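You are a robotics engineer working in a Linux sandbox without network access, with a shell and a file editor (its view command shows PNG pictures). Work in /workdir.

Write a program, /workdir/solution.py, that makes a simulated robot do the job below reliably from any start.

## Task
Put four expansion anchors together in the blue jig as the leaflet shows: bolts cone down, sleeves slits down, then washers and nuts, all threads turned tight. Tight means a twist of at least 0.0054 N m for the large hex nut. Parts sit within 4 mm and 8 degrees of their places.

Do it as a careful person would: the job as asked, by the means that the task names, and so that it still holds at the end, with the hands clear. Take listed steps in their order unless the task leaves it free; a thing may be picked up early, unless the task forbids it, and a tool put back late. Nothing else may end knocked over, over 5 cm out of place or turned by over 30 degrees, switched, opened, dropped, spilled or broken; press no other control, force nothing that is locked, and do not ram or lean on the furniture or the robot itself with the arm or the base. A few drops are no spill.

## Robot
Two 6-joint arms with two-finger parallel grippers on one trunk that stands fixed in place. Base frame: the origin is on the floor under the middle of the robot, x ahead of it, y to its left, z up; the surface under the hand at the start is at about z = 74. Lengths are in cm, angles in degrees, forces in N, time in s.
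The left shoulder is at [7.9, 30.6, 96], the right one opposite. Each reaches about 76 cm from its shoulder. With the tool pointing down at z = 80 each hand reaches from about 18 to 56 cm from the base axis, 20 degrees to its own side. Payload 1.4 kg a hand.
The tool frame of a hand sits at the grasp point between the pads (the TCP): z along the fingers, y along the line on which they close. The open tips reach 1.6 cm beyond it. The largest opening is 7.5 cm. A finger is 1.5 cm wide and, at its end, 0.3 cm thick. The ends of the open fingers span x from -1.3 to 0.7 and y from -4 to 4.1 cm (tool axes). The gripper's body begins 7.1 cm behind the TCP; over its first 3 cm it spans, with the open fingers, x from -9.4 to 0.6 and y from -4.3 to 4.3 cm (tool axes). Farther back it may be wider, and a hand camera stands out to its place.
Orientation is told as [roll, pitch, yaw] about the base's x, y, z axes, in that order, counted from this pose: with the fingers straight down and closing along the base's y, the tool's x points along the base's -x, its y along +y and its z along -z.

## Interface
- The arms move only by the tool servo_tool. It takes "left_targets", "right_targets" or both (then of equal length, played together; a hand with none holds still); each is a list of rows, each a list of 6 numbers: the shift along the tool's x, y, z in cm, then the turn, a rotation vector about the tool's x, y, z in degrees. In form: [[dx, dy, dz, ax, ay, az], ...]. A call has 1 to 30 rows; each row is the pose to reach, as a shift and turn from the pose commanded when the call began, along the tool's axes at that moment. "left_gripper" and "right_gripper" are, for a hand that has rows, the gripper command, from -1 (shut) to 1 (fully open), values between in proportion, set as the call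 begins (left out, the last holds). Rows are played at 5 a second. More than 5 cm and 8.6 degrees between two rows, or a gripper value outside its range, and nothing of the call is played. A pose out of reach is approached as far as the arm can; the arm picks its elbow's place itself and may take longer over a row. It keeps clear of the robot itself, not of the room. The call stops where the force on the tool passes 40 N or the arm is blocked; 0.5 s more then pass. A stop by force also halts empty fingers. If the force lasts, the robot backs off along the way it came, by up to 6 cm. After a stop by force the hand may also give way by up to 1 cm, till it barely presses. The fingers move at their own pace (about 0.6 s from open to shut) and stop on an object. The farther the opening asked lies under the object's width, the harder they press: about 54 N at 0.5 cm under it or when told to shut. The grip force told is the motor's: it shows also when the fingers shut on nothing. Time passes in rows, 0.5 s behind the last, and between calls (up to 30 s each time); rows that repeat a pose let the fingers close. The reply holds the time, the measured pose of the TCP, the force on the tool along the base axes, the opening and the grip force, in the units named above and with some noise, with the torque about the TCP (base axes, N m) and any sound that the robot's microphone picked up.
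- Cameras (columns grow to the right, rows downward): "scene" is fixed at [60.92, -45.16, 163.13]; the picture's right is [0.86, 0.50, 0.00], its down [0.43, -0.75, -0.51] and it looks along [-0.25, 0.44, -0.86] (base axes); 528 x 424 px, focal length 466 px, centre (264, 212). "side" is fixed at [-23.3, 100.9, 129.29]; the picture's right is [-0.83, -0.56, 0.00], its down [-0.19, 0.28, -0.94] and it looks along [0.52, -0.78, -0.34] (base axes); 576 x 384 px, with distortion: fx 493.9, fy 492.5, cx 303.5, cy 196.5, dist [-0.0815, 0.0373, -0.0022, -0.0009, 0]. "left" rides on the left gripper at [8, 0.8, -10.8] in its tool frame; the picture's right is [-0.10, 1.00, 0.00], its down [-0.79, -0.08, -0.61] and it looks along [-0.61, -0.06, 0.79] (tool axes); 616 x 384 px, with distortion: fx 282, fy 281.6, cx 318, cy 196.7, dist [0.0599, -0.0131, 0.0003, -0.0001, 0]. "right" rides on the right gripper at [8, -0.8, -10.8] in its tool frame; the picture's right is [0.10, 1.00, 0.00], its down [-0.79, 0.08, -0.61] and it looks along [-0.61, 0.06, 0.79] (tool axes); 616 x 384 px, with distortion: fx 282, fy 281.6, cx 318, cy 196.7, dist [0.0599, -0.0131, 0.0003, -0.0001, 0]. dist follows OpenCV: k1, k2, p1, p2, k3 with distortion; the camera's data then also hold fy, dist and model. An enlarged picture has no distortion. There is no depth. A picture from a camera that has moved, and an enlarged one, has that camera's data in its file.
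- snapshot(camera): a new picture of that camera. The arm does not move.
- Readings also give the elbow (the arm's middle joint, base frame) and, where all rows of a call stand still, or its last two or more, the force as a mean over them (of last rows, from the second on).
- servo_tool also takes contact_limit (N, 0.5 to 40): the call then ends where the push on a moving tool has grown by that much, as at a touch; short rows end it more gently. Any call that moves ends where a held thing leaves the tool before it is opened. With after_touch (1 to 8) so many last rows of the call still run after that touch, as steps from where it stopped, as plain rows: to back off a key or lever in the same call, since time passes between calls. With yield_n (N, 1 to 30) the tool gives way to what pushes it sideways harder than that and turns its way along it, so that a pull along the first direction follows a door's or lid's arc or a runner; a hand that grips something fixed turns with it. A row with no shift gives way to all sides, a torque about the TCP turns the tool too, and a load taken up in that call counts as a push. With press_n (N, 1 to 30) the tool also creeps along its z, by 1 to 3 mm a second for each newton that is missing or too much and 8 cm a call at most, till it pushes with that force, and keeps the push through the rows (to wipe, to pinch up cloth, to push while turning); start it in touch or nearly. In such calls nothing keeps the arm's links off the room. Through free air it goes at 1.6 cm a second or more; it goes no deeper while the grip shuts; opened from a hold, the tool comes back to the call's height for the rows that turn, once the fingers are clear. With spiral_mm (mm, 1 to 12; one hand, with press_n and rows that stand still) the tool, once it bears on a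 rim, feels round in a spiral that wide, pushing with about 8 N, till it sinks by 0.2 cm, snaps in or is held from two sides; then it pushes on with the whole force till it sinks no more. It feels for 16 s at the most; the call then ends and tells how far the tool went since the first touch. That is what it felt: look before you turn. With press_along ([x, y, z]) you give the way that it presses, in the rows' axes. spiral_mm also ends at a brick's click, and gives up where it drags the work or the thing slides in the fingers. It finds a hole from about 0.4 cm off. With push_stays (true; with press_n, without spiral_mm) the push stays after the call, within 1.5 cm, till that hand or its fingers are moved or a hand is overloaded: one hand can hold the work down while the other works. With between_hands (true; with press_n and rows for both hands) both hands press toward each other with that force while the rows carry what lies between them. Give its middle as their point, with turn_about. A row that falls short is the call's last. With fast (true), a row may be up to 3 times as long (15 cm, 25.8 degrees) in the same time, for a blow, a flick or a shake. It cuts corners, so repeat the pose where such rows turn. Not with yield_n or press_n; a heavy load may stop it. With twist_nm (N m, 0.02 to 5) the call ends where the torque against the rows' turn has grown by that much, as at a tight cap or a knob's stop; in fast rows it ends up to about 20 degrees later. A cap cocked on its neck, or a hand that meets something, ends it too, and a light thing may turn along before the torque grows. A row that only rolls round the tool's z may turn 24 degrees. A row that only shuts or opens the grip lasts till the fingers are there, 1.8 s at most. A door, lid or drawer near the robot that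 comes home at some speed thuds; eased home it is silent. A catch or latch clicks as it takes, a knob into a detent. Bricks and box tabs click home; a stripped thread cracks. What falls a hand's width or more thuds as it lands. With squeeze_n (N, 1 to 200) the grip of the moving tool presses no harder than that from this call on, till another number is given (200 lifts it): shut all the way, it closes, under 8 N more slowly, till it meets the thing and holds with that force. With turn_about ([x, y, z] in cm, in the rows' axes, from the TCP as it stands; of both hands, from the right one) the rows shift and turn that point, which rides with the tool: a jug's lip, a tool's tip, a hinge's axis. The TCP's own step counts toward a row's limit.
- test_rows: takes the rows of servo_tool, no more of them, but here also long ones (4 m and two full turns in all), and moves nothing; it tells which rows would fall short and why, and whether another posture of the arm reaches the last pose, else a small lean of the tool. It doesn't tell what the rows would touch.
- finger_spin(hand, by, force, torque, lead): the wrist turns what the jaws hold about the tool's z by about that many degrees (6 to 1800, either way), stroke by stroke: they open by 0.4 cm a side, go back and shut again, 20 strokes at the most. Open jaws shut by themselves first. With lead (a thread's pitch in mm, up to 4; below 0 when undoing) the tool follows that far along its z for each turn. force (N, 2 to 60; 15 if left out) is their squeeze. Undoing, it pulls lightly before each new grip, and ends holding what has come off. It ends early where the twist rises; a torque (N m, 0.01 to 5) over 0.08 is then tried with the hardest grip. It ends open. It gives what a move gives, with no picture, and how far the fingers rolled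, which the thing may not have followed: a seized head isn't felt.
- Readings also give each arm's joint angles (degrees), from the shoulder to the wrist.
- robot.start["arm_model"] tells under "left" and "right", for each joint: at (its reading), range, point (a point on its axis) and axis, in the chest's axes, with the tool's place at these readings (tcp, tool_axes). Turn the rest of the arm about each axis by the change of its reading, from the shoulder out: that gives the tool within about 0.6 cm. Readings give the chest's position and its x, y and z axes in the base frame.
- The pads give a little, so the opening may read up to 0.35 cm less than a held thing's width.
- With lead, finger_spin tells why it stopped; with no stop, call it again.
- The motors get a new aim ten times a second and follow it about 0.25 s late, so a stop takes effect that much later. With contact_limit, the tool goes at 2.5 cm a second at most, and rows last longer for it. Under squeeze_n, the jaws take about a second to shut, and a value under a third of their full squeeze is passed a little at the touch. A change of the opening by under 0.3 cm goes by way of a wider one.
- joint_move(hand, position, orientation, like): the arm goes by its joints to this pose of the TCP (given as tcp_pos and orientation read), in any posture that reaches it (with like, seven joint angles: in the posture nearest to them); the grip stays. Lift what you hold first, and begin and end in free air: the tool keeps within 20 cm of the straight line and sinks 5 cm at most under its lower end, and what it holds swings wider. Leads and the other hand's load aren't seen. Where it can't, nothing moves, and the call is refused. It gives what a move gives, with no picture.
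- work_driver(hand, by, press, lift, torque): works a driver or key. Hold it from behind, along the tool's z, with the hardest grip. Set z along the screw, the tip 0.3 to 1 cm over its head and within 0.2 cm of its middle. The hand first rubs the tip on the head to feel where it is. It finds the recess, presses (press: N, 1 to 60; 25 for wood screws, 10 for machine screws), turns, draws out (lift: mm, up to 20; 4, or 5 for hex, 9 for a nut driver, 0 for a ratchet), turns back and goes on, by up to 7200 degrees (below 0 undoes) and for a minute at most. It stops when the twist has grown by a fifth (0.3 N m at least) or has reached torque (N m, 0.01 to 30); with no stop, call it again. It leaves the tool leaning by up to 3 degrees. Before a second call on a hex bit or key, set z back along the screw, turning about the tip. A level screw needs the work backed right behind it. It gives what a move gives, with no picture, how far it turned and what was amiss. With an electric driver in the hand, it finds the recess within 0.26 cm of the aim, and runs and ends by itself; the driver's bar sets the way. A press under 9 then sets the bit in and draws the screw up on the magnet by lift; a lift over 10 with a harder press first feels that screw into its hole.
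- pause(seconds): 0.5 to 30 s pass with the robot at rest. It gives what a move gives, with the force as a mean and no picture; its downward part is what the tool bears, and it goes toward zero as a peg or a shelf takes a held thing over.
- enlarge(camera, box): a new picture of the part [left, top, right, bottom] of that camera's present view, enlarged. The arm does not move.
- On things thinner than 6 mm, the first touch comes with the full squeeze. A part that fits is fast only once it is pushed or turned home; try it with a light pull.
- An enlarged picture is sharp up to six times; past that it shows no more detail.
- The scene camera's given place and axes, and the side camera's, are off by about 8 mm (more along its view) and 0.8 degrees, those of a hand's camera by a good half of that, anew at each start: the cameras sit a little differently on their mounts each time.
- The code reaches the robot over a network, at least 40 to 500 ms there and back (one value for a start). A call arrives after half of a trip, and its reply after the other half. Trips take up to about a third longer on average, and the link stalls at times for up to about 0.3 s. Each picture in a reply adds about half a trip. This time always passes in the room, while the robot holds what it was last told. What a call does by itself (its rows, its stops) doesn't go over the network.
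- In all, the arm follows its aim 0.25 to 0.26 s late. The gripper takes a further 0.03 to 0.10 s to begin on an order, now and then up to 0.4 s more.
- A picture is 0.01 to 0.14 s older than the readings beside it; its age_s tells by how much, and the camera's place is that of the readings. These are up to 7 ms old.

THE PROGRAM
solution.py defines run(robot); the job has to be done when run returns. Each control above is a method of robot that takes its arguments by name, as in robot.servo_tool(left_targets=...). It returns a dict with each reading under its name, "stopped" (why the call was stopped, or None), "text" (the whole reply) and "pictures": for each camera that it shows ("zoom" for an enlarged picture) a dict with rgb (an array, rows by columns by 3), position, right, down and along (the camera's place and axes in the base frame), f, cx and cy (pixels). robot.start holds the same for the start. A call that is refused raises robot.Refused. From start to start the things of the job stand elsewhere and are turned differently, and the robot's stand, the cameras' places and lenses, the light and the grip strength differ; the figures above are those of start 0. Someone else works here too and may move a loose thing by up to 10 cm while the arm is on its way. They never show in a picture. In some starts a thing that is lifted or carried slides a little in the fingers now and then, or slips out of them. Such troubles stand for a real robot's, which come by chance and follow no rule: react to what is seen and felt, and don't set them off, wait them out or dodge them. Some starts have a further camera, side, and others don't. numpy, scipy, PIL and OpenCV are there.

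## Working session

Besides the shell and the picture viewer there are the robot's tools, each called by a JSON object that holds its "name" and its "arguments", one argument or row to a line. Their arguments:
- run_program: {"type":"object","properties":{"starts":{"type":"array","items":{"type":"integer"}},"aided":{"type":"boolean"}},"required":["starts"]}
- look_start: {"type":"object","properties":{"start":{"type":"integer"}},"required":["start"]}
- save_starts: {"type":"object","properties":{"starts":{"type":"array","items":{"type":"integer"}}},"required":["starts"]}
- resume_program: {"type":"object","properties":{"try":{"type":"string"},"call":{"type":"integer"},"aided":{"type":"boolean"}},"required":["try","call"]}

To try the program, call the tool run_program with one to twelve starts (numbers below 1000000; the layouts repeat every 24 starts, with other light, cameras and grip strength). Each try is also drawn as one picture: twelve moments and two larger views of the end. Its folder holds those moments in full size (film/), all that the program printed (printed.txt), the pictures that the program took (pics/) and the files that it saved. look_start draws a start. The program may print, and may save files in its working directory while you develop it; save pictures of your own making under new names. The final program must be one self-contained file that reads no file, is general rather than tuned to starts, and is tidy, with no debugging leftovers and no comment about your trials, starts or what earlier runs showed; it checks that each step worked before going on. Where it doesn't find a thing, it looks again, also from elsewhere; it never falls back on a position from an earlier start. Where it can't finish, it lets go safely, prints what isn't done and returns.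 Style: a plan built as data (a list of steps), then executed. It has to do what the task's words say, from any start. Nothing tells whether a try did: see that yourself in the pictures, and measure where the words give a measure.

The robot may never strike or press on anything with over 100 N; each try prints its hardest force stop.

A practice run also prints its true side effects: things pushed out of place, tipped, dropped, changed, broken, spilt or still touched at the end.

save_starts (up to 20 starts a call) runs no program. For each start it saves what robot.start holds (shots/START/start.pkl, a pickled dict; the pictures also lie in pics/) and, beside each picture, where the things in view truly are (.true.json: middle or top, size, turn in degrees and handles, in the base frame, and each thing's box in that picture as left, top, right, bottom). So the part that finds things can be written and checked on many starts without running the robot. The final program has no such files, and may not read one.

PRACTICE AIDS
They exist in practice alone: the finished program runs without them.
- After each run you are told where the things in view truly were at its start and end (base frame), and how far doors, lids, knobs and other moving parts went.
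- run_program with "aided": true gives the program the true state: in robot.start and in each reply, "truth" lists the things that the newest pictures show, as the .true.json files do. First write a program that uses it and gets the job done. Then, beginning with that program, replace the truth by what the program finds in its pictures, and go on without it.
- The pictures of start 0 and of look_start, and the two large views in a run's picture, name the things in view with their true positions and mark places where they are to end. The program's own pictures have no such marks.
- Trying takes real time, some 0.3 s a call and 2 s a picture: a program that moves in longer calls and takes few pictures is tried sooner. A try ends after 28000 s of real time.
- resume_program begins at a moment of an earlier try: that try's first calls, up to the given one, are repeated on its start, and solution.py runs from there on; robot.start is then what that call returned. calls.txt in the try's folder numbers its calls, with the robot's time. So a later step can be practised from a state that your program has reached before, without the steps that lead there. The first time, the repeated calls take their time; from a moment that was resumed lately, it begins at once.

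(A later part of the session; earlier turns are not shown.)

```bash
cd /workdir; cat dev/src/h_scout.py dev/src/j_run.py dev/src/x_dev.py
```

```text
# -------------------------------------------------------- moving and looking

# First views of the table, each as the place looked at, the heading and the lean.
OVERVIEW = [((40, 22), 0, 0), ((42, 46), 0, 10), ((51, 22), 0, 22), ((48, -6), -50, 28), ((32, 6), -90, 5)]
SECOND_VIEWS = [((36, 8), -40, 0), ((34, 34), 40, 0), ((46, 10), -20, 15), ((44, 32), -70, 0), ((32, 20), -110, 0),
                ((34, -6), -70, 22)]
# Ways to look at one thing, each as the turn from facing it and the lean.
AROUND = [(0, 0), (60, 0), (-60, 0), (0, 30), (95, 10), (-95, 10), (45, 30), (-45, 30), (25, 45), (-25, 15),
          (25, 15), (-25, 45)]
TILES = list(itertools.product((29, 45, 60), (-24, 1, 26, 51)))
GOOD = 0.6          # the least score of a fit that is believed


def rest_poses(kind):
    """The ways in which a part may rest on the table, each with its middle over the origin."""
    if kind == "nut":
        return [flat(0, 0, 0), flat(0, 0, 30)]
    if kind == "washer":
        return [flat(0, 0)]
    return [rolled_pose(kind, (0, 0), yaw) for yaw in range(0, 180, 10)] + [flat(0, 0)] * (kind == "sleeve")


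class Scout:
    """Moves the hands about the bench and finds the things on it."""

    def __init__(self, robot):
        self.robot = robot
        self.left, self.right = self.arms = [Arm(robot, side) for side in ("left", "right")]
        self.bench = Bench()
        self.lost = None            # the kind of a part that has gone missing, and where

    # -- moving

    def fly(self, arm, goal, gap=None):
        """Goes to a pose, rising over whatever is on the way."""
        blocks, balls = self.bench.blocks(), hand_balls(round(max(arm.gap, gap or 0), 1))
        if arm.load:
            balls = np.vstack([balls, np.pad(arm.load.hull, ((0, 0), (0, 1)))])
        for _ in range(2):
            ways, lifts = [], []
            for T in arm.sweep(goal):
                inward = unit((arm.base - T[:3, 3]) * (1, 1, 0))
                for pull in (0, 2, -2, 4, 6, -4, 8, 11, 14, 0):
                    way = shifted(T, inward * pull)
                    lift = rise(way, balls, blocks, 2.0)
                    if lift < 17 and arm.ease(shifted(way, Z * lift)) > -5:
                        break
                ways.append(way)
                lifts.append(lift)
            ways = [shifted(way, Z * lift) for way, lift in zip(ways, ndi.maximum_filter1d(lifts, 3))]
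            arm.lag = np.zeros(3)
            arm.play(ways[:1] + ways + ways[-1:] + [goal, goal], gap)
            self.check_load(arm)
            far, turn = apart(arm.tool, goal)
            if far < 1.5 and turn < 2.5:
                return
            arm.resume()
        raise Trouble(f"the {arm.side} hand was stopped on its way")

    def rest(self, arm):
        if not arm.resting:
            self.fly(arm, frame(attitude(20 * arm.sign), (28, 39 * arm.sign, 98)))
            arm.resting = True

    def travel(self, arm, goal, gap=None):
        self.rest(self.right if arm is self.left else self.left)
        self.fly(arm, goal, gap)

    def check_load(self, arm):
        if arm.load and arm.gap < KINDS[arm.load.kind].width - 0.55:
            kind, arm.load = arm.load.kind, None
            self.lose(kind, arm.place, "slipped out of the fingers")

    def lose(self, kind, place, how):
        self.lost = kind, place
        raise Trouble(f"the {kind} {how}")

    def vantages(self, arm, at, ways, distances):
        """Poses from which an arm can look at a place, one at most for each way of looking."""
        blocks, facing = self.bench.blocks(), bearing(at - arm.base)
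        for turn, lean in ways:
            for distance in distances:
                T = viewpoint(at, facing + turn, lean, distance)
                if room(T, hand_balls(3.0), blocks) > 2.5 and arm.ease(T) > 4:
                    yield T
                    break

    def face(self, arm, at, distance, turn=0):
        """Takes a picture of a place, as squarely from above as the arm can; None if it is too far."""
        ways = sorted(itertools.product((0, 25, -25, 55, -55), range(0, 50, 8)), key=lambda w: abs(w[0]) / 3 + w[1])
        for T in self.vantages(arm, at, [(turn + more, lean) for more, lean in ways], (distance, distance + 5)):
            self.travel(arm, T, None if arm.load else 0.4)
            return arm.look()
        return None

    # -- the jig and the trays

    def see(self, arm, view, thing, reach=1.2, turn=3, slack=(1.0, 0.3), least=45):
        """The fit of the jig or a tray in a picture, or None."""
        hulls = self.bench.anchor_hulls() + ([apply(view.tool, arm.load.hull)] if arm.load else [])
        if thing is not self.bench.jig:
            view, hulls = view.blueness(), hulls + [self.bench.jig_hull()]
        view = view.without(hulls, 0.2)
        fit = refit(view, self.bench.shape(thing), thing.pose, reach, turn, slack)
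        return fit if fit.score > GOOD and fit.count > least else None

    def circle(self, arm, thing, count, rough):
        """Sights a thing from several sides, for the calibration. Returns the pictures."""
        views, found = [], 0
        for T in self.vantages(arm, thing.place, AROUND, (30, 37, 45)):
            self.travel(arm, T, 0.4)
            views.append(arm.look())
            fit = self.see(arm, views[-1], thing, *((7, 9, (3.5, 0.7)) if rough else (2.5, 6, (2.0, 0.5))))
            if fit:
                arm.note(views[-1], thing, fit)
                found += 1
                if found == count:
                    break
        return views

    def calibrate(self, arm, fixed=None):
        """Corrects an arm and the places of the things it has sighted, but for the `fixed` one."""
        if len(arm.sightings) < 2:
            raise Trouble(f"the {arm.side} camera has seen too little to calibrate its arm")
        for _ in range(2):
            poses, misses = arm.calibrate(fixed)
            arm.sightings = list(itertools.compress(arm.sightings, misses < 8))
            if misses.max() < 8 or not arm.sightings:
                break
        if np.median(misses) > 4:
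            raise Trouble(f"the sightings of the {arm.side} camera do not agree")
        for thing, T in poses.items():
            self.bench.move(thing, T)

    def displace(self, thing, T):
        """Notes that the jig or a tray has been moved. Its old sightings stay with its old place."""
        before = copy.copy(thing)
        for arm in self.arms:
            arm.sightings = [(*s[:2], before, *s[3:]) if s[2] is thing else s for s in arm.sightings]
        self.bench.move(thing, T)

    def find_again(self, arm, thing):
        """Looks about for the jig or a tray that is not where it was."""
        for turn in (0, 60, -60):
            view = self.face(arm, thing.place, 38, turn)
            fit = view and self.see(arm, view, thing, 13, 45)
            if fit:
                return self.displace(thing, fit.pose)
        raise Trouble(f"the {thing.kind} was not found again")

    def see_jig(self, arm):
        """The jig's pose as the hand's camera shows it from where it is."""
        fit = self.see(arm, arm.look(), self.bench.jig, least=15)
        if not fit:
            self.find_again(arm, self.bench.jig)
            raise Trouble("the jig was not seen where it had been")
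        self.bench.move(self.bench.jig, fit.pose)
        return fit.pose

    def survey(self):
        """Calibrates both arms and finds everything on the table."""
        left, right = self.arms
        bench = self.bench = Bench()
        for arm in self.arms:
            arm.sightings = []
            if arm.gap < FULL_GAP - 0.2:
                arm.grip(FULL_GAP)
            if arm.find_fingers() < 0.75:
                self.rest(arm)
                arm.find_fingers()
        views, fit = [], None
        for at, heading, lean in OVERVIEW + SECOND_VIEWS:
            if fit and len(views) >= len(OVERVIEW):
                break
            self.travel(left, viewpoint(np.r_[at, TABLE], heading, lean, 34), 0.4)
            views.append(left.look())
            fit = spot_jig(views[-1]) or fit
        if not fit:
            raise Trouble("the jig was not found")
        bench.jig = Thing("jig", flat(*fit.place[:2], yaw_of(fit.pose), JIG_TOP))
        views += self.circle(left, bench.jig, 5, rough=True)
        self.calibrate(left)
        for view in views:
            left.locate(view)

        table, left.wood = TableMap(views), table_tint(views)
        sides = {"bolt tray": table.cells[..., 1] > 18, "sleeve tray": table.cells[..., 1] < 18}
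        trays, leaflet = [Thing(name, table.tray(name, side)) for name, side in sides.items()], table.leaflet()
        if leaflet is None or any(tray.pose is None for tray in trays):
            raise Trouble("the trays and the leaflet were not all found")
        bench.trays, bench.leaflet, bench.front = trays, leaflet, table.front()
        bench.loose = [part for tray in trays for part in tray_load(tray)]
        for view, tray in itertools.product(views[:len(OVERVIEW)], trays):
            fit = self.see(left, view, tray, 2.5, 6, (2.0, 0.5))
            if fit and fit.count > 110:
                left.note(view, tray, fit)
        self.circle(left, trays[0], 3, rough=False)
        self.calibrate(left)

        views = self.circle(right, trays[1], 5, rough=True)
        self.calibrate(right, trays[1])
        self.circle(right, bench.jig, 2, rough=True)
        self.calibrate(right, bench.jig)
        right.wood = table_tint(views)
        self.hunt("nut", (42, -3))

    # -- the parts

    def examine(self, arm, part, reach, turn):
        """Looks closely for a part within `reach` cm and `turn` degrees of its pose, and corrects that."""
        kind, middle = KINDS[part.kind], part.middle
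        view = arm.look(part.hull, reach + 0.3)
        step = 3 if part.lying else 6
        yaws = list(range(-turn, turn + 1, step)) if part.lying or part.kind == "nut" else [0]
        starts = []
        for flip in (0, 180) if part.lying and part.kind == "bolt" else (0,):
            poses = [turned(part.pose, middle, Z * (yaw + flip)) for yaw in yaws]
            starts.append(search(view, kind.shape, poses, max(0.06, reach / 20), reach * X, reach * Y)[1])
        tilt, reaches = (1.5, (9, 7, 5, 4, 3, 2, 2)) if part.lying else (0.5, (5, 4, 3, 2, 2))
        fit = max((Fit(view, kind.shape, T, doubt(T, apply(T, Z * kind.length / 2), (tilt * X, tilt * Y, 5 * Z),
                                                  (0.4 * X, 0.4 * Y, 0.15 * Z)), reaches) for T in starts),
                  key=lambda fit: fit.score)
        if fit.score < GOOD or fit.count < 25:
            return False
        part.pose = fit.pose if part.lying else flat(*fit.place[:2], yaw_of(fit.pose), fit.place[2])
        if part.lying and part.kind == "sleeve" and not slits_at_origin(view, part.pose):
            part.pose = turned(part.pose, part.middle, Z * 180)
        return True

    def missing(self, kind):
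        """How many parts of a kind are neither fitted, nor held, nor known to lie somewhere."""
        return (sum(kind not in parts for parts in self.bench.fitted) - len(self.bench.parts(kind))
                - sum(arm.load.kind == kind for arm in self.arms if arm.load))

    def spot(self, arm, view, kind):
        """Adds the parts of a kind that a wide picture, just taken, shows and that are not yet known."""
        bench = self.bench
        known = bench.anchor_hulls() + [bench.jig_hull(), bench.leaflet_hull()] + [part.hull for part in bench.loose]
        parts = [Part(kind, T) for _, T in scan(view.without(known, 0.35), arm.wood, KINDS[kind].shape,
                                                rest_poses(kind), 3)]
        stowed = [part for tray in bench.trays for part in tray_load(tray) if part.kind == kind]
        for part in parts:
            part.pose = shifted(part.pose, Z * (bench.floor(part.middle) - TABLE))
            near = [other for other in stowed if norm((other.middle - part.middle)[:2]) < 2.0]
            for choice in near + [part]:
                if (self.missing(kind) and self.examine(arm, choice, 1.0, 9 if choice.lying else 30)
                        and all(norm(choice.middle - other.middle) > 1.2 for other in bench.loose)):
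                    bench.loose.append(choice)
                    break

    def hunt(self, kind, start, turn=0):
        """Looks over the table, tile by tile from a place, until no part of a kind is missing."""
        tiles = [np.r_[tile, TABLE] for tile in [start[:2]] + TILES]
        tiles = tiles[:1] + [tile for tile in tiles if norm(tile - tiles[0]) > 6]
        start, arm = tiles[0], None
        while tiles and self.missing(kind):
            owners = [self.left if tile[1] > 12 else self.right for tile in tiles]
            k = np.argmin([norm(tile - start) + 22 * (owner is not arm) for tile, owner in zip(tiles, owners)])
            arm = owners[k]
            view = self.face(arm, tiles.pop(k), 27, turn)
            if view:
                self.spot(arm, view, kind)

# ------------------------------------------------------------------ the plan

PLAN = ([("survey",), ("fetch_jig",)]
        + [("fit", kind, hole) for kind in ("bolt", "sleeve", "washer") for hole in range(len(HOLES))]
        + [step for hole in range(len(HOLES)) for step in (("fit", "nut", hole), ("tighten", hole))]
        + [("return_jig",), ("inspect",)])
ATTEMPTS = 8


def describe(step):
    return " ".join(str(word).replace("_", " ") for word in step)


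def attempt(job, step):
    """Does one step, trying again after trouble. Tells whether it is done."""
    for job.failures in range(ATTEMPTS):
        try:
            if job.failures:
                job.recover()
            getattr(job, step[0])(*step[1:])
            return True
        except (Trouble, job.robot.Refused) as trouble:
            print(f"{describe(step)}: {trouble}")
    return False


def run(robot):
    job = Fitter(robot)
    undone = list(itertools.dropwhile(functools.partial(attempt, job), PLAN))
    attempt(job, ("withdraw",))
    print("Not done: " + ", ".join(map(describe, undone)) if undone else "All four anchors are together and tight.")

import pickle, time, sys, os
np.set_printoptions(suppress=True,precision=2,linewidth=170)
class _D: log=None; n=0; k=0; t=0; t0=time.time(); depth=0; rb=None; pics=True
def log(*a):
    if _D.log: print(f'{_D.n:4d} {_D.t:5.0f}s',' '*_D.depth+' '.join(str(x) for x in a).replace('\n',' '),file=_D.log,flush=True)
def say(*a): print(*a); log(*a)
class Logged:
    def __init__(s,robot,n=0):
        s.r=robot; s.start=robot.start; s.Refused=robot.Refused; _D.n=n; _D.rb=s; _D.log=open('log.txt','w'); os.makedirs('fits',exist_ok=True); s.truth=None
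    def __getattr__(s,name):
        def call(**kw):
            try: r=getattr(s.r,name)(**kw)
            except s.Refused as e: log('REFUSED',name,e); raise
            _D.n+=1; _D.t=r.get('time',_D.t); s.last=r; s.truth=r.get('truth',s.truth)
            extra=[l for l in r['text'].split('\n') if not l.startswith(('left_','right_','time','chest')) and 'joints allow' not in l and 'stops so far' not in l and l.strip()]
            if name not in('snapshot','enlarge') and (r.get('stopped') or extra): log(f'[{name}]',r.get('stopped') or '',' '.join(extra)[:400])
            return r
        return call
def _caller(k=2):
    f=sys._getframe(k); names=[]
    while f and len(names)<2:
        if not f.f_code.co_name.startswith(('<','_')): names.append(f.f_code.co_name)
        f=f.f_back
    return '<'.join(names)
_fit=Fit.__init__; _search=search
def _fitlog(self,views,shape,*a,**k):
    _fit(self,views,shape,*a,**k)
    if not _D.log: return
    v=views[-1] if isinstance(views,list) else views; _D.k+=1; who=_caller(); u=unnudge(self.pose)
    log(f'fit#{_D.k} {who} {self.score:.2f} n{self.count} at',u[3:],f'yaw {yaw_of(self.pose):.0f} tilt {math.degrees(math.acos(min(1,self.pose[2,2]))):.1f}',f's{getattr(_D,"s",0):.2f}')
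    im=v.rgb.copy(); im[v.hidden>0]=im[v.hidden>0]*.75+np.array([0,40,0])
    for p in outline(v,shape,self.pose)[1]: cv2.circle(im,tuple(np.round(p).astype(int).tolist()),1,(255,0,0),-1)
    cv2.putText(im,f'#{_D.k} {who} {self.score:.2f}',(3,14),0,.5,(255,255,0),1,cv2.LINE_AA)
    cv2.imwrite(f'fits/{_D.k:04d}.jpg',im[...,::-1],[cv2.IMWRITE_JPEG_QUALITY,85])
Fit.__init__=_fitlog
def search(*a):
    r=_search(*a); _D.s=r[0]
    if _caller().startswith('start_thread'): log('search',round(r[0],2),r[1][:3,3])
    return r
def _brief(x):
    if isinstance(x,Arm): return x.side
    if isinstance(x,Thing): return f'{x.kind}@{x.middle if isinstance(x,Part) else x.place}'
    if isinstance(x,Grasp): return f'grasp({x.arm.side} {_brief(x.pose)} gap {x.gap:.1f} cost {x.cost:.1f})'
    if isinstance(x,np.ndarray) and x.shape==(4,4): return f'{x[:3,3]}h{bearing(-x[:3,0]):.0f}l{math.degrees(math.asin(np.clip(-x[2,0],-1,1))):.0f}'
    if isinstance(x,(tuple,list)): return '('+', '.join(_brief(y) for y in x[:4])+')'
    if isinstance(x,(View,Fit)) or callable(x): return type(x).__name__
    if isinstance(x,dict): return '('+', '.join(_brief(y) for y in x.values())+')'
    if isinstance(x,float): return f'{x:.2f}'
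    return str(x)
def _trace(owner,name,result=False,quiet=False):
    f=getattr(owner,name) if owner else globals()[name]
    def _g(*a,**k):
        if not quiet: log(name,*[_brief(x) for x in a[1:]]); _D.depth+=1
        try: r=f(*a,**k)
        finally: _D.depth-=not quiet
        if result: log(name,'->',_brief(r))
        return r
    if owner: setattr(owner,name,_g)
    else: globals()[name]=_g
for _n in'fly circle find_again hunt pick put set_down tighten slide release'.split(): _trace(Fitter,_n)
for _n in'choose aim lower slide_on start_thread seated wrench'.split(): _trace(Fitter,_n,True,True)
_trace(Arm,'calibrate',True,True); _trace(None,'tip_depth',True,True); _trace(None,'slits_at_origin',True,True)
_grip=Arm.grip; _scan=scan; _feel=Fitter.feel
def _griplog(s,gap,**k): _grip(s,gap,**k); log(f'grip {gap:.1f} -> {s.gap:.2f} at',s.place,'lag',s.lag)
Arm.grip=_griplog
_play=Arm.play
def _playlog(s,poses,*a,**k):
    r=_play(s,poses,*a,**k)
    if not _caller().startswith(('fly','settle')) or not r: log(f'. {_caller()} {len(poses)} to',poses[-1][:3,3],'off',s.place-poses[-1][:3,3],f'{apart(s.tool,poses[-1])[1]:.1f}deg F',np.array(_D.rb.last[s.side+'_ft_force']),f'g{s.gap:.2f}',f"Tz{_D.rb.last[s.side+'_ft_torque'][2]:.2f}" if 'fast' in k or 'wrench' in _caller() else '','' if r else 'STOPPED')
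    return r
Arm.play=_playlog
def scan(*a):
    r=_scan(*a); log('scan',*[f'{s:.2f}{T[:2,3]}' for s,T in r]); return r
def _feellog(s,arm):
    b=arm.load.pose; r=_feel(s,arm); d=arm.load.pose; log('felt',r,'shift',d[:3,3]-b[:3,3],'turn',unrot(d[:3,:3]@b[:3,:3].T),'at',d[:3,3]); return r
Fitter.feel=_feellog
def _pack(x,memo):
    if isinstance(x,(Arm,Thing,Bench,Fitter)):
        if id(x) not in memo:
            memo[id(x)]=d={'__c':type(x).__name__}; d.update({k:_pack(v,memo) for k,v in x.__dict__.items() if k!='robot'})
        return memo[id(x)]
    if isinstance(x,(list,tuple)): return type(x)(_pack(y,memo) for y in x)
    return x
def _unpack(x,memo,robot):
    if isinstance(x,dict) and '__c' in x:
        if id(x) not in memo:
            c=globals()[x['__c']]; memo[id(x)]=o=c.__new__(c); o.__dict__.update({k:_unpack(v,memo,robot) for k,v in x.items() if k!='__c'})
            if isinstance(o,(Arm,Fitter)): o.robot=robot
        return memo[id(x)]
    if isinstance(x,(list,tuple)): return type(x)(_unpack(y,memo,robot) for y in x)
    return x
_attempt=attempt; _run=run; _print=print
def attempt(job,step):
    k=PLAN.index(step) if step in PLAN else 99
    pickle.dump((_D.n,_pack(job,{})),open(f'ck{k:02d}.pkl','wb')); log(f'===== step {k}',step,f'real {time.time()-_D.t0:.0f} cpu {time.process_time():.0f}')
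    return _attempt(job,step)
def print(*a,**k):
    _print(*a,**k)
    if not k: log('PRINT',*a)
def revive(robot,run,k):
    import glob
    n,d=pickle.load(open(glob.glob(f'/workdir/runs/{run}/ck{k:02d}.pkl')[0],'rb')); robot=Logged(robot,n) if robot else None
    job=_unpack(d,{},robot)
    if robot:
        for a in job.arms: a.take(robot.start)
    return job
def steps(job,a,b):
    for step in PLAN[a:b]:
        if not attempt(job,step): break
    pickle.dump((_D.n,_pack(job,{})),open(f'ck{b:02d}.pkl','wb')); print(f'calls {_D.n} sim {_D.t:.0f} real {time.time()-_D.t0:.0f} cpu {time.process_time():.0f}')
def run(robot):
    _run(Logged(robot)); print(f'calls {_D.n} sim {_D.t:.0f} real {time.time()-_D.t0:.0f} cpu {time.process_time():.0f}')
```

```bash
cd /workdir; cat dev/src/i_fitter.py
```

```text
# ------------------------------------------------------------------- fitting

BOLT_END = above(BOLT, 8.5)
# Offsets (cm) along the camera's heading and across it, for one try after another at a place.
TRIES = ((0, 0), (-0.16, 0), (0.16, 0), (0, 0.15), (0, -0.15), (-0.3, 0), (0.3, 0))
SPANNER_GAP = 3.8
WRENCH_PUSH = 2.5   # the soft arm, told to go this much deeper, keeps the anchor from spinning in the jig
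TIGHT = 0.02        # N m, the least twist at which the arm can be told to stop
JIG_LIFT = 4.5      # the soft arm, told to rise by this much, bears most of the jig's weight


class Fitter(Scout):
    """Does the steps of the plan."""

    def __init__(self, robot):
        super().__init__(robot)
        self.home = None            # where the jig stood
        self.failures = 0           # of the step at hand

    def fitter_of(self, kind):
        return self.left if kind == "bolt" else self.right

    # -- taking a part

    def choose(self, arms, part, hole):
        """A grasp of a part; if it costs little more, one that can go straight to the hole."""
        choices = grasps(self.bench, arms, part)
        if not choices:
            raise Trouble(f"no hand can take the {part.kind} at {np.round(part.middle[:2])}")
        for grasp in choices[:8] if hole is not None else []:
            if grasp.cost < choices[0].cost + 1.0 and placing(
                    self.bench, grasp.arm, part.kind, inv(grasp.pose) @ part.pose, hole) is not None:
                return grasp
        return choices[0]

    def pick(self, part, hole=None):
        """Takes up a part, and returns the arm that holds it."""
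        bench, kind = self.bench, KINDS[part.kind]
        grasp = self.choose(self.arms, part, hole)
        for last in (False, False, True):
            arm, before, held = grasp.arm, grasp.pose, inv(grasp.pose) @ part.pose
            self.travel(arm, shifted(grasp.pose, Z * (grasp.clear + 4)), grasp.gap)
            self.find_part(arm, part)
            far, turn = apart(before, part.pose @ inv(held))
            grasp = self.choose([arm] if far < 2.5 else self.arms, part, hole)
            far, turn = apart(before, grasp.pose)
            if grasp.arm is arm and far < 2.5 and (turn < 12 or last):
                break
        else:
            raise Trouble(f"the {part.kind} did not keep its place")
        arm.descend(grasp.pose, (grasp.clear + 2.0, grasp.clear + 0.9), gap=grasp.gap)
        held, before = inv(grasp.pose) @ part.pose, part.middle
        if not self.examine(arm, part, 0.7, 6):
            raise Trouble(f"the {part.kind} was gone when the hand came near")
        pose = shifted(grasp.pose, part.middle - before)
        arm.descend(pose, (grasp.clear + 0.3, 0.45, 0))
        if part.kind == "nut":
            held = held @ flat(0, 0, wrap(bearing(-pose[:3, 0]) - NUT_HOLD - yaw_of(grasp.pose @ held), 60), 0)
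        held = shifted(held, (inv(arm.tool) @ pose)[:3, 3] * (1, 0, 1))
        arm.grip(0, squeeze_n=kind.squeeze)
        if not -0.35 < arm.gap - kind.width < 0.1:
            gap, part.tried = arm.gap, (*part.tried, pose)
            arm.grip(grasp.gap, squeeze_n=200)
            arm.line(shifted(pose, Z * (grasp.clear + 1)), 1.0)
            raise Trouble(f"the fingers shut to {gap:.2f} cm on the {part.kind}")
        bench.loose.remove(part)
        arm.load = Part(part.kind, held)
        arm.line(shifted(pose, Z * 3), 0.8, rest=0)
        self.check_load(arm)
        return arm

    def find_part(self, arm, part):
        """Makes sure of a part's place from above it."""
        bench, before = self.bench, part.middle
        tray = bench.tray_at(before, 3.0)
        if self.examine(arm, part, 1.6, 9 if part.lying else 30):
            pose = part.pose
            if part.stowed:
                bench.move(tray, shifted(tray.pose, part.middle - before))
            elif tray:
                fit = self.see(arm, arm.look(), tray)
                bench.move(tray, fit.pose if fit else tray.pose)
            part.pose = pose
            return
        if tray:
            pose = tray.pose
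            self.find_again(arm, tray)
            if apart(pose, tray.pose)[0] > 1.5 or apart(pose, tray.pose)[1] > 5:
                raise Trouble(f"the {tray.kind} has been moved")
        bench.loose.remove(part)
        self.lose(part.kind, before, "is no longer where it was")

    def held_fit(self, arm, held, reach, tips):
        """Looks for the held part within `reach` cm of a pose in the fingers, tipped by one of some angles.

        Returns the score and the pose.
        """
        kind = arm.load.kind
        view = arm.look(Part(kind, arm.tool @ held).hull, reach + 0.15)
        x, y, z = view.tool[:3, :3].T
        T, pads, fits = view.tool @ held, apply(view.tool, (-0.3, 0, 1.0)), []
        spins = range(-24, 25, 6) if kind == "nut" and len(tips) == 1 else (0,)
        poses = [turned(T, pads, y * tip) @ flat(0, 0, spin, 0) for tip in tips for spin in spins]
        for shape in (WASHER, BEVELLED_WASHER) if kind == "washer" else (KINDS[kind].shape,):
            start = search(view, shape, poses, max(0.04, reach / 15), reach * x, reach * z)[1]
            root = doubt(start, pads, (2.5 * y, 0.7 * x, 0.7 * z), (0.2 * x, 0.2 * z, 0.04 * y))
            fits.append(Fit(view, shape, start, np.c_[root, (0, 0, 4 * (kind == "nut"), 0, 0, 0)]))
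        fit = max(fits, key=lambda fit: fit.score)
        return fit.score, inv(view.tool) @ fit.pose

    def feel(self, arm):
        """Measures how the part lies in the fingers, where it may have slid or tipped. Tells whether it shows."""
        part = arm.load
        score, held = self.held_fit(arm, part.pose, 0.25, (0,))
        if score < 0.75:
            limit = 78 if part.kind == "washer" else 36
            rough = self.held_fit(arm, part.pose, 1.2, range(-limit, limit + 1, 3))[1]
            score, held = max((score + 0.05, held), self.held_fit(arm, rough, 0.25, (0,)), key=lambda fit: fit[0])
        if score > 0.55:
            part.pose = held
        return score > 0.55

    def release(self, arm):
        """Opens the fingers and raises them clear of the part."""
        top, kind = apply(arm.tool, arm.load.hull)[:, 2].max(), KINDS[arm.load.kind]
        arm.load = None
        arm.grip(kind.width + 1.4, squeeze_n=200)
        arm.line(shifted(arm.tool, Z * (top + 2.5 - apply(arm.tool, PAD)[:, 2].min())), 1.2)

    # -- moving a part to a handier place

    def set_down(self, arm, keep_out=()):
        """Puts the held part on a free spot of the table, handy for the arm that fits such parts."""
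        bench, part = self.bench, arm.load
        kind, fitter = KINDS[part.kind], self.fitter_of(part.kind)
        lying = part.kind == "bolt" or (part.kind == "sleeve" and part.pose[2, 2] > -0.3)
        spots = table_cells(1.5).reshape(-1, 3)
        spots = spots[(spots[:, 0] > max(bench.front + 5, 24)) & (abs(spots[:, 1]) < 36)]
        areas = [block(tray.pose, 0, 0, *TRAY_HALF[tray.kind], 1) for tray in bench.trays]
        space = beside(spots, np.vstack([bench.blocks(floors=False), *areas, *keep_out])).min(1)
        space -= kind.length / 2 if lying else kind.radius
        costs = (0.5 * np.maximum(4.5 - space, 0) ** 2 + 0.02 * np.linalg.norm(spots - arm.place, axis=1)
                 + 0.15 * np.maximum(np.linalg.norm((spots - fitter.base)[:, :2], axis=1) - 42, 0)
                 + 0.3 * np.maximum(abs(np.linalg.norm((spots - arm.base)[:, :2], axis=1) - 38) - 9, 0))
        blocks, balls = bench.blocks(), hand_balls(kind.width + 1.4)

        def resting(spot, yaw):
            return rolled_pose(part.kind, spot, yaw) if lying else flat(*spot[:2], yaw)

        def lowered(R, spot):
            T = frame(R, spot - R @ part.middle)
            return shifted(T, Z * (TABLE - apply(T, np.vstack([part.hull, PAD]))[:, 2].min()))

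        for spot, turn in itertools.product(spots[np.argsort(costs)[:400:3]], (0, 30, -30, 60, -60, 90, -90)):
            heading = bearing(spot - (fitter if lying else arm).base) + turn
            T = lowered(resting(spot, heading + 180)[:3, :3] @ part.pose[:3, :3].T if lying
                        else attitude(heading, np.clip(levelling_lean(part.pose), -15, 45)), spot)
            if room(T, balls, blocks) > 0.2 and arm.ease(T) > 3 and arm.ease(shifted(T, Z * 4)) > 0:
                break
        else:
            raise Trouble(f"there is no free spot for the {part.kind}")
        self.travel(arm, shifted(T, Z * 3))
        self.feel(arm)
        T = lowered(T[:3, :3], spot)
        arm.line(shifted(T, Z * 0.8), 1.0)
        arm.line(shifted(T, -Z * 0.25), 0.4)
        arm.relax()
        self.check_load(arm)
        laid = Part(part.kind, arm.tool @ part.pose)
        laid.pose = resting(laid.middle, bearing(laid.pose[:3, 2 if lying else 0]))
        self.release(arm)
        if not self.examine(arm, laid, 1.6, 9 if lying else 30):
            self.lose(laid.kind, laid.middle, "did not stay where it was put down")
        bench.loose.append(laid)

    @staticmethod
    def upright(T, part, at):
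        """The tool pose nearest to T that stands a held part upright at a point."""
        pose = T @ part.pose
        axis = pose[:3, 2]
        tilt = unit(np.cross(axis, Z) + 1e-9) * math.degrees(math.acos(min(axis[2], 1.0)))
        return shifted(turned(T, pose[:3, 3], tilt), at - pose[:3, 3])

    # -- putting a part in its place

    def bolt_end(self, view, jig, hole):
        """The middle of the upper end of the bolt in a hole, or None."""
        T = jig @ frame(p=(HOLES[hole], 0, KINDS["bolt"].seat))
        start = search(view, BOLT_END, [T], 0.04, 0.9 * X, 0.9 * Y)[1]
        fit = Fit(view, BOLT_END, start, [0.1, 0.1, 0, 0.3, 0.3, 0.03])
        return apply(fit.pose, Z * KINDS["bolt"].length) if fit.score > GOOD and fit.count > 14 else None

    def hover(self, arm, pose):
        """From the pose at the mouth, the one above it from which the camera sees the bolt's end."""
        part = arm.load
        kind, sight = KINDS[part.kind], apply(pose, part.pose[:3, 3] - arm.mount[:3, 3]) - pose[:3, 3]
        if part.kind == "bolt":
            aside = np.zeros(3)
        elif pose[2, 0] > 0.35:
            aside = 3.3 * pose[:3, 1]
        else:
            slope = norm(sight[:2]) / (kind.hover - sight[2])
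            aside = unit(sight * (1, 1, 0)) * max(0.0, kind.radius + 0.75 - kind.hover * slope)
        return shifted(pose, Z * kind.hover + aside)

    def aim(self, arm, hole):
        """Lines the held part up over its place. Returns the tool pose at the mouth, and the jig's pose."""
        part = arm.load
        for _ in range(3):
            pose = placing(self.bench, arm, part.kind, part.pose, hole)
            if pose is None:
                raise Trouble(f"the {arm.side} hand cannot bring the {part.kind} upright to its place")
            self.travel(arm, self.hover(arm, pose))
            jig = self.see_jig(arm)
            if not self.feel(arm):
                raise Trouble(f"the {part.kind} does not show in the fingers")
            for _ in range(2):
                end = mouth = apply(jig, (HOLES[hole], 0, mouth_height(part.kind)))
                if part.kind != "bolt":
                    view = arm.look(mouth + drum(1.0, 0, 0), 0.5)
                    end = self.bolt_end(view.without([apply(view.tool, part.hull)], 0.05), jig, hole)
                pose = self.upright(arm.tool, part, mouth if end is None else end)
                far, turn = apart(arm.tool, self.hover(arm, pose))
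                if turn > 8:
                    break
                if end is not None and far < 0.8 and turn < 2.5:
                    return pose, jig
                arm.line(shifted(self.hover(arm, pose), Z * 0.5 * (end is None)), 1.0)
        self.find_again(arm, self.bench.jig)
        raise Trouble(f"the {part.kind} could not be lined up with its place")

    def lower(self, arm, pose, depth):
        """Goes down from the mouth by a depth. Returns how far the hand followed."""
        arm.line(shifted(pose, -Z * depth), 0.4)
        self.check_load(arm)
        return pose[2, 3] - arm.place[2]

    def work_down(self, arm, pose, depth):
        """Goes down from the mouth by a depth; on a rim, it circles under a light push. Tells whether it got there."""
        for radius in (0.18, 0.3, 0.45):
            short = depth - self.lower(arm, pose, depth)
            if short < 0.55:
                return True
            bearing_down = shifted(pose, -Z * min(depth, depth - short + 0.5))
            arm.play([shifted(bearing_down, radius * level(angle)) for angle in range(0, 400, 40)])
        return depth - self.lower(arm, pose, depth) < 0.55

    def slide_on(self, arm, pose, axis):
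        """Takes a bolt, sleeve or washer down from its mouth to its seat, which lies on `axis`."""
        name = arm.load.kind
        if name == "washer":
            return self.lower(arm, pose, 0.7) > 0.42 and self.lower(arm, pose, 1.35) > 0.85
        if not self.work_down(arm, pose, 1.0):
            return False
        pose = shifted(pose, (axis - apply(pose, arm.load.place)) * (1, 1, 0))
        if name == "sleeve":
            arm.line(shifted(pose, -Z * (BOLT_TIP - 0.5)), 1.0, rest=0)
        return self.work_down(arm, pose, mouth_height(name) - KINDS[name].seat)

    def start_thread(self, arm, pose):
        """Presses the nut on the bolt and gives it a first turn. A light pull tells whether it has taken."""
        end = apply(pose, arm.load.place)
        self.lower(arm, pose, 0.8)
        poses = [turned(pose, end, -Z * angle) for angle in range(8, FIRST_TURN + 1, 8)]
        arm.play([shifted(T, -Z * 0.8) for T in poses + poses[-1:]])
        pose = poses[-1]
        arm.line(shifted(pose, Z * 1.7), 0.35)
        self.check_load(arm)
        nut, drop = apply(arm.tool, arm.load.place), BOLT_TIP - KINDS["washer"].seat
        view = arm.look(np.vstack([end + drum(1.2, -drop, 0), nut + drum(1.1, 0, 1)]), 0.3)
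        view = view.without([apply(view.tool, arm.load.hull), nut + drum(0.6, -2.5, 0)], 0.05)
        stays, follows = (search(view, WASHER, [flat(*nut[:2], 0, z - drop)], 0.04, 0.2 * X, 0.2 * Y)[0]
                          for z in (end[2], nut[2]))
        if follows > stays:
            self.lower(arm, pose, 0.2)
        return follows > stays

    def put(self, arm, hole):
        """Puts the held part in its place and looks whether it sits there."""
        kind = arm.load.kind
        for offset in TRIES:
            pose, jig = self.aim(arm, hole)
            pose = shifted(pose, rot(Z * bearing(-pose[:3, 0])) @ (*offset, 0))
            arm.descend(pose, KINDS[kind].hover * np.array([0.6, 0.35]), arm.load.place)
            arm.descend(pose, (0.3,), arm.load.place)
            if (self.start_thread(arm, pose) if kind == "nut"
                    else self.slide_on(arm, pose, apply(jig, (HOLES[hole], 0, 0)))):
                break
            arm.line(shifted(frame(arm.tool[:3, :3], pose[:3, 3]) if kind != "nut" else arm.tool, Z * 1.5), 0.8)
        else:
            raise Trouble(f"the {kind} did not go onto its place")
        self.release(arm)
        if kind != "nut" and not self.seated(arm, kind, hole, jig):
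            self.lose(kind, self.bench.hole(hole), "does not sit in its place")
        self.bench.fitted[hole].append(kind)

    def seated(self, arm, kind, hole, jig):
        """Whether a bolt, sleeve or washer shows at its seat."""
        view = arm.look(apply(jig, (HOLES[hole], 0, BOLT_TIP)) + drum(1.2, -2, 0), 0.7)
        end = self.bolt_end(view, jig, hole)
        if end is None or kind == "bolt":
            return end is not None
        shape = above(KINDS[kind].shape, KINDS[kind].length - 1.0)
        view = view.without([end + drum(0.58, -1.1, 0)], 0.03)
        start = search(view, shape, [flat(*end[:2], 0, end[2] - BOLT_TIP + KINDS[kind].seat)], 0.04, 0.2 * X, 0.2 * Y)[1]
        return Fit(view, shape, start, [0.3, 0.3, 0, 0.08, 0.08, 0.05]).score > 0.5

    def fit(self, kind, hole):
        """Fits one part: takes it, by way of a handier spot if need be, and puts it in its place."""
        bench = self.bench
        for turn in range(6):
            arm = next((arm for arm in self.arms if arm.load), None)
            if arm:
                if (turn == 0 and self.failures % 3 == 2) or placing(bench, arm, kind, arm.load.pose, hole) is None:
                    self.set_down(arm)
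                    continue
                return self.put(arm, hole)
            if not bench.parts(kind):
                self.hunt(kind, bench.hole(hole), (50, -50, 0)[self.failures % 3])
            if not bench.parts(kind):
                raise Trouble(f"no {kind} was found")
            self.pick(min(bench.parts(kind), key=lambda part: part.middle[1]), hole)
        raise Trouble(f"the {kind} did not come to its place")

    # -- running a nut down

    def read_nut(self, arm, hole):
        """The pose of the nut on an anchor, and whether it is down: then the bolt's end is level with it."""
        at = self.bench.hole(hole, KINDS["nut"].seat + 0.45)
        view = arm.look(at + drum(1.2, -0.7, 1.45), 0.6)
        sight = unit(at - view.eye)
        across = unit(np.cross(sight, Z))
        start = search(view, nut_shape, [flat(*at[:2], yaw, at[2]) for yaw in range(0, 60, 6)], 0.07,
                       0.7 * across, 0.9 * np.cross(sight, across))[1]
        fit = max((Fit(view, nut_shape, shifted(start, sight * more), [1, 1, 5, 0.3, 0.3, 0.3])
                   for more in (-0.6, 0, 0.6)), key=lambda fit: fit.score)
        if fit.score < GOOD:
            raise Trouble("the nut does not show on its anchor")
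        down = tip_depth(view, fit.pose) < 0.17
        if down and not washer_under(view, fit.pose):
            raise Trouble("the washer does not show under the nut")
        return fit.pose, down

    def spin(self, arm, at, start, end):
        """Gives a nut a clockwise stroke between two headings, and swings the open fingers back by half a turn."""
        arm.lag = np.zeros(3)
        arm.play(arc(at - Z * 0.5, start, end, 15) + [spanner(at, end)], 0, 3, fast=True, squeeze_n=200)
        if abs(arm.gap - NUT_FLATS) > 0.35:
            raise Trouble("the fingers missed the nut")
        arm.play(arc(at, end, end + 180, 15)[1:] + [spanner(at, end + 180)], SPANNER_GAP, 3, fast=True)

    def wrench(self, arm, at, start):
        """Turns a nut while pushing its anchor into the jig. Tells whether it stood against the twist."""
        poses = arc(at - Z * WRENCH_PUSH, start, start - 150, 6)
        arm.grip(0)
        arm.line(poses[0], 0.6, rest=2)
        firm = not arm.play(poses[1:11], twist_nm=TIGHT)
        arm.play(poses[10:] + [spanner(at, start - 150)] * 2)
        arm.grip(SPANNER_GAP)
        return firm

    def tighten(self, hole):
        """Runs a nut down by half turns until the bolt's end is level with it, then turns it hard."""
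        seat = self.bench.hole(hole, KINDS["nut"].seat)

        def spare(arm):
            return min(arm.ease(spanner(seat + Z * up, bearing(seat - arm.base) + turn))
                       for up in (0.6, 3.6) for turn in range(-90, 91, 30))

        arm = max(self.arms, key=lambda arm: min(spare(arm), 15) + 8 * (not arm.resting))
        end, firm = bearing(seat - arm.base) - 90, False
        self.travel(arm, spanner(seat + Z * 3.6, end + 150), SPANNER_GAP)
        self.see_jig(arm)
        for count in (11, 4, 4, 4, 4, 4):
            nut, down = self.read_nut(arm, hole)
            if down and firm:
                return
            # The tips stay well over the washer, which they would squeeze out of its place.
            at = np.r_[nut[:2, 3], nut[2, 3] + 0.5 if down else max(nut[2, 3] - 0.25, seat[2] + 0.55)]
            start = end + 150 + wrap(yaw_of(nut) + NUT_HOLD - end - 150, 60)
            arm.descend(spanner(at, start), (2.0, 0.8, 0), gap=SPANNER_GAP)
            for _ in range(1 if down else count):
                self.spin(arm, at, start, end)
                start = end + 180
            firm = down and self.wrench(arm, at, start)
            arm.line(shifted(arm.tool, Z * 3.0), 1.0)
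        raise Trouble("the nut did not come tight")

    # -- sliding the jig

    def drag(self, arm, grip, way):
        """Takes most of the held jig's weight off the table and draws it along a way."""
        height, push = (arm.tool @ inv(grip))[2, 3], np.zeros(3)
        arm.line(shifted(arm.tool, Z * JIG_LIFT), 1.0)
        for k, states in enumerate(np.array_split(way, 5) + [way[-1:]] * 3):
            arm.play([flat(*(state + push), height + JIG_LIFT) @ grip for state in np.repeat(states, 2, 0)])
            now = arm.tool @ inv(grip)
            miss = np.r_[states[-1, :2] - now[:2, 3], wrap(states[-1, 2] - yaw_of(now))]
            if k > 3 and norm(miss * (1, 1, 0.2)) < 0.8:
                break
            push = np.clip(push + 0.6 * miss, (-3, -3, -12), (3, 3, 12))
        self.displace(self.bench.jig, now)
        arm.line(flat(*now[:2, 3], yaw_of(now), height) @ grip, 0.8, rest=2)

    def slide(self, goals):
        """Slides the jig to one of some goals, after clearing its way."""
        bench, arm = self.bench, self.left
        for _ in range(6):
            for way, parts in jig_routes(bench, arm, goals(bench.jig.pose)):
                grip = jig_grip(bench, arm, way)
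                if grip is not None:
                    break
            else:
                raise Trouble("there is no way for the jig")
            if not parts:
                break
            lane = [block(flat(*state), 0, 0, JIG_LENGTH / 2, JIG_WIDTH / 2, 0) for state in way]
            self.set_down(self.pick(parts[0]), lane)
        self.travel(arm, shifted(bench.jig.pose @ grip, Z * 9), FULL_GAP)
        jig = self.see_jig(arm)
        pose = flat(*jig[:2, 3], yaw_of(jig), jig[2, 3]) @ grip
        arm.line(shifted(pose, Z * 4), 1.5, rest=0)
        arm.descend(pose, (2.5, 1.0, 0))
        arm.grip(0, squeeze_n=200)
        if abs(arm.gap - JIG_WIDTH) < 0.4:
            self.drag(arm, grip, way)
        arm.grip(FULL_GAP)
        arm.line(shifted(arm.tool, Z * 9), 1.5)
        self.see_jig(arm)
        if norm((bench.jig.place - flat(*way[-1])[:3, 3])[:2]) > 2.2 or abs(wrap(yaw_of(bench.jig.pose) - way[-1, 2])) > 10:
            raise Trouble("the jig did not come along")

    def fetch_jig(self):
        """Brings the jig before the robot, where both hands reach all its holes."""
        bench = self.bench

        def goals(jig):
            turns = [wrap(90 - yaw_of(jig), 180) + more for more in (-180, 0, 180)]
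            return [(0.08 * abs(x - 29) + 0.1 * abs(y + 3), x, y, turn)
                    for x in range(25, 36) for y in (-7, -5, -3, -1) for turn in turns if abs(turn) < 170]

        x, y = bench.jig.place[:2]
        if self.home is None:
            self.home = bench.jig.pose
        if not (25 < x < 35 and -8 < y < 0 and abs(wrap(yaw_of(bench.jig.pose) - 90, 180)) < 12):
            self.slide(goals)
        if yaw_of(bench.jig.pose) < 0:
            self.displace(bench.jig, bench.jig.pose @ flat(0, 0, 180, 0))
            self.home = self.home @ flat(0, 0, 180, 0)
        for arm, count, fixed in ((self.left, 2, None), (self.right, 3, bench.jig)):
            self.circle(arm, bench.jig, count, rough=False)
            self.calibrate(arm, fixed)

    def return_jig(self):
        """Slides the jig back to where it stood."""
        def goals(jig):
            turn = wrap(yaw_of(self.home) - yaw_of(jig))
            return [(0.3 * math.hypot(dx, dy) + 0.05 * abs(more), self.home[0, 3] + dx, self.home[1, 3] + dy, turn + more)
                    for dx, dy, more in itertools.product((-1.5, 0, 1.5), (-1.5, 0, 1.5), (-8, 0, 8))]

        far, turn = apart(self.bench.jig.pose, self.home)
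        if far > 3 or turn > 15:
            self.slide(goals)

    def inspect(self):
        """Looks whether all four anchors stand in the jig with their nuts down."""
        for hole in range(len(HOLES)):
            at = self.bench.hole(hole, BOLT_TIP)
            if not self.face(self.left, at, 20):
                raise Trouble("an anchor is out of sight")
            if not self.read_nut(self.left, hole)[1]:
                raise Trouble("a nut is not down")

    # -- after trouble

    def recover(self):
        """Frees the fingers of whatever they hold but should not, and looks for what was lost."""
        for arm in self.arms:
            if not arm.load and not arm.resting and arm.gap > 0.7:
                arm.grip(min(arm.gap + 1.0, FULL_GAP), squeeze_n=200)
        if self.lost:
            lost, self.lost = self.lost, None
            self.hunt(*lost)

    def withdraw(self):
        """Lays down what is held and takes the hands away."""
        for arm in self.arms:
            if arm.load:
                self.set_down(arm)
        for arm in self.arms:
            self.rest(arm)
```

```bash
cd /workdir; cat dev/lib.py dev/ed.py dev/res.sh dev/lg.sh dev/exp9.py dev/full3.py dev/fits.py; nproc
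```

```text
import glob as _g
for _f in sorted(_g.glob('/workdir/dev/src/[a-x]_*.py')): exec(compile(open(_f).read(),_f,'exec'))
class FakeRobot:
    def __init__(s,n=0): s.start=pickle.load(open(f'/workdir/shots/{n}/start.pkl','rb'))
def unkeep(d):
    v=View.__new__(View); v.__dict__.update(d['view']); v.image=cv2.GaussianBlur(v.rgb.astype(np.float32),(0,0),.8); h,w=v.rgb.shape[:2]; v.hidden=np.unpackbits(d['hidden'])[:h*w].reshape(h,w).copy(); return v
def draw(v,shape=None,T=None,im=None,col=(255,255,0)):
    im=v.rgb.copy() if im is None else im
    if shape is not None:
        for p in outline(v,shape,T)[1]: cv2.circle(im,tuple(np.round(p).astype(int)),0 if v.focal[0]<400 else 1,col,-1)
    return im
def sheet(ims,cols=3,tags=None,name='/workdir/dev/m.png',maxw=1900):
    h=max(i.shape[0] for i in ims); w=max(i.shape[1] for i in ims); rows=-(-len(ims)//cols); M=np.zeros((rows*h,cols*w,3),np.uint8)
    for k,i in enumerate(ims):
        i=np.ascontiguousarray(i).copy()
        if tags: cv2.putText(i,str(tags[k]),(3,14),0,.5,(255,255,0),1,cv2.LINE_AA)
        M[k//cols*h:k//cols*h+i.shape[0],k%cols*w:k%cols*w+i.shape[1]]=i
    if M.shape[1]>maxw: M=cv2.resize(M,None,fx=maxw/M.shape[1],fy=maxw/M.shape[1],interpolation=cv2.INTER_AREA)
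    cv2.imwrite(name,M[...,::-1])
def unwrap(v,T,z0,z1,w=1.5,s=100,grid=.2):
    e=apply(inv(T),v.eye); t=unit(np.array([-e[1],e[0],0]))
    r,z=np.meshgrid(np.arange(-w*s,w*s+1)/s,np.arange(z1*s,z0*s,-1)/s)
    im=v.sample(v.project(apply(T,r[...,None]*t+z[...,None]*Z)),v.rgb.astype(np.float32)).clip(0,255).astype(np.uint8)
    for zz in np.arange(np.ceil(z0*2)/2,z1,.5):
        y=int(round((z1-zz)*s)); cv2.putText(im,f'{zz:.1f}',(0,y+4),0,.35,(255,255,0))
        for rr in np.arange(-int(w/grid),int(w/grid)+1)*grid: cv2.circle(im,(int(round((rr+w)*s)),y),1 if abs(rr)<.01 else 0,(255,0,0),-1)
    return im
def load(n): return pickle.load(open(_g.glob(f'/workdir/runs/{n:03d}_*/dev.pkl')[0],'rb'))
def over(v,shape,T,half=1.6,size=500):
    pts,P,_=outline(v,shape,T); c=(P.min(0)+P.max(0))/2; h=max(half*v.scale(T[:3,3]),(P.max(0)-P.min(0)).max()*.55); k=size/(2*h)
    M=np.array([[k,0,size/2-k*c[0]],[0,k,size/2-k*c[1]]]); im=cv2.warpAffine(v.rgb,M,(size,size),flags=cv2.INTER_CUBIC)
    for p in (P-c)*k+size/2: cv2.circle(im,tuple(np.round(p).astype(int)),1,(255,0,0),-1)
    return im
def misfit(v,shape,T):
    pts,P,N=outline(v,shape,T); o,s=nearest_edges(v,P,N,4); return np.mean(np.where(s>2,np.minimum(abs(o),2),2))
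def tune(make,p0,items,spread,step=.02):
    p=np.array(p0,float); Ts=[T for v,T in items]
    def cost(p):
        sh=make(*p); fs=[Fit(v,sh,T,spread,(2,2)) for (v,_),T in zip(items,Ts)]
        return np.mean([misfit(v,sh,f.pose) for (v,_),f in zip(items,fs)]),[f.pose for f in fs]
    c,Ts=cost(p)
    for st in(step,step,step/2,step/2,step/4):
        for k in range(len(p)):
            for d in(st,-st):
                while True:
                    q=p.copy(); q[k]+=d; c2,T2=cost(q)
                    if c2<c-1e-3: p,c,Ts=q,c2,T2
                    else: break
    return p,c,Ts
import json
def job_of(run,k):
    return revive(None,run,k)
def view_of(run,call,job,gap,side=None):
    f=pic_of(run,call); d=json.load(open(f)); d['rgb']=cv2.imread(f[:-4]+'png')[...,::-1].copy()
    v=View(d); arm=job.left if (side or f.split('_')[-1][:-5])=='left' else job.right
    v.joints=arm.solve(v.told@inv(MOUNTS[arm.side])); arm.locate(v)
    for hull in gripper_hulls(gap): v.hide(apply(v.tool,hull),0.06 if 'zoom' in f else 0.15)
    return v

@functools.lru_cache(None)
def _pics(run):
    calls=[int(l.split()[0]) for l in open(f'/workdir/runs/{run}/calls.txt') if 'snapshot' in l or 'enlarge' in l]
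    fs=sorted(_g.glob(f'/workdir/runs/{run}/pics/*.json'),key=lambda f:int(f.split('/')[-1].split('_')[0]))
    return dict(zip(calls[::-1],fs[::-1]))
def pic_of(run,call): return _pics(run)[call]
def sub(f,a,b,n=1):
    import glob
    f=glob.glob(f'/workdir/dev/src/{f}_*.py')[0] if len(f)==1 else f
    s=open(f).read(); assert s.count(a)==1 or (n==0 and s.count(a)),(f,s.count(a),a); open(f,'w').write(s.replace(a,b))

def cut(f,a,b,new):
    import glob
    p=glob.glob(f'/workdir/dev/src/{f}_*.py')[0]; s=open(p).read(); i=s.index(a); j=s.index(b,i); open(p,'w').write(s[:i]+new+s[j:])
#!/bin/bash
# res.sh RUN K B : resume from checkpoint K of RUN to step B
cd /workdir/dev; echo "def run(robot): steps(revive(robot,'$1',$2),$2,$3)" > part.py; bash build.sh part.py
python3 -c "
import pickle;print('call',pickle.load(open('/workdir/runs/$1/ck%02d.pkl'%$2,'rb'))[0])" 2>/dev/null || python3 - <<P
import pickletools
for op,a,p in pickletools.genops(open('/workdir/runs/$1/ck%02d.pkl'%$2,'rb').read()):
    if op.name.startswith('BININT'): print('call',a); break
P
#!/bin/bash
# lg.sh RUN from-call to-call [width]
awk -v a=$2 -v b=$3 '$1>=a && $1<=b' /workdir/runs/$1/log.txt | sed -E 's/ +/ /g; s/\[ /[/g; s/ \]/]/g' | cut -c1-${4:-150}
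ATTEMPTS=5
PLAN=[("survey",),("fetch_jig",),("fit","bolt",1),("fit","sleeve",1),("fit","washer",1),("fit","nut",1),("tighten",1)]
_rng=None; _dropped=set()
_put0=Fitter.put
def _put(s,arm,hole):
    global _rng
    _rng=_rng or np.random.default_rng(int(abs(s.robot.start['left_tcp_pos'][0])*1000))
    k=arm.load.kind
    if k not in _dropped:
        _dropped.add(k)
        to=s.bench.hole(hole); share=_rng.choice([0,0.15,0.5]); d=(to-arm.place)*(1,1,0)*share
        s.fly(arm,shifted(arm.tool,d+Z*_rng.uniform(1,7)))
        say('DROP',k,'at',apply(arm.tool,arm.load.middle)); arm.grip(KINDS[k].width+1); arm.grip(0); s.check_load(arm)
    return _put0(s,arm,hole)
Fitter.put=_put
_spin0=Fitter.spin; _probed=[]
def _spin(s,arm,at,start,end):
    if len(_probed)==2:
        poses=arc(at-Z*WRENCH_PUSH,start,start-60,6); arm.grip(0); arm.line(poses[0],.6,rest=2)
        r=arm.play(poses[1:],twist_nm=TIGHT); say('PROBE on a free nut: stopped',not r,'turned',round(wrap(start-bearing(-arm.tool[:3,0]))))
        arm.play(poses[-1:]+[spanner(at,start-60)]*2); start-=60
    _probed.append(1); return _spin0(s,arm,at,start,end)
Fitter.spin=_spin
ATTEMPTS=3
import sys,glob,cv2,numpy as np
d=glob.glob(f'/workdir/runs/{sys.argv[1]}*')[0]; ks=[]
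for a in sys.argv[2:]:
    if a[0]=='p': ks+=sorted(glob.glob(f'{d}/pics/{int(a[1:]):03d}_*.png'))
    else: ks+=[f'{d}/fits/{k:04d}.jpg' for k in (range(int(a.split('-')[0]),int(a.split('-')[1])+1) if '-' in a else [int(a)])]
ims=[cv2.resize(cv2.imread(k),(616,384)) for k in ks]; c=min(len(ims),2 if len(ims)==4 else 3 if len(ims)<10 else 4); r=-(-len(ims)//c); M=np.zeros((r*384,c*616,3),np.uint8)
for k,i in enumerate(ims): M[k//c*384:k//c*384+384,k%c*616:k%c*616+616]=i
if M.shape[1]>1600: M=cv2.resize(M,None,fx=1600/M.shape[1],fy=1600/M.shape[1],interpolation=cv2.INTER_AREA)
cv2.imwrite('/workdir/dev/m.png',M)
2
```

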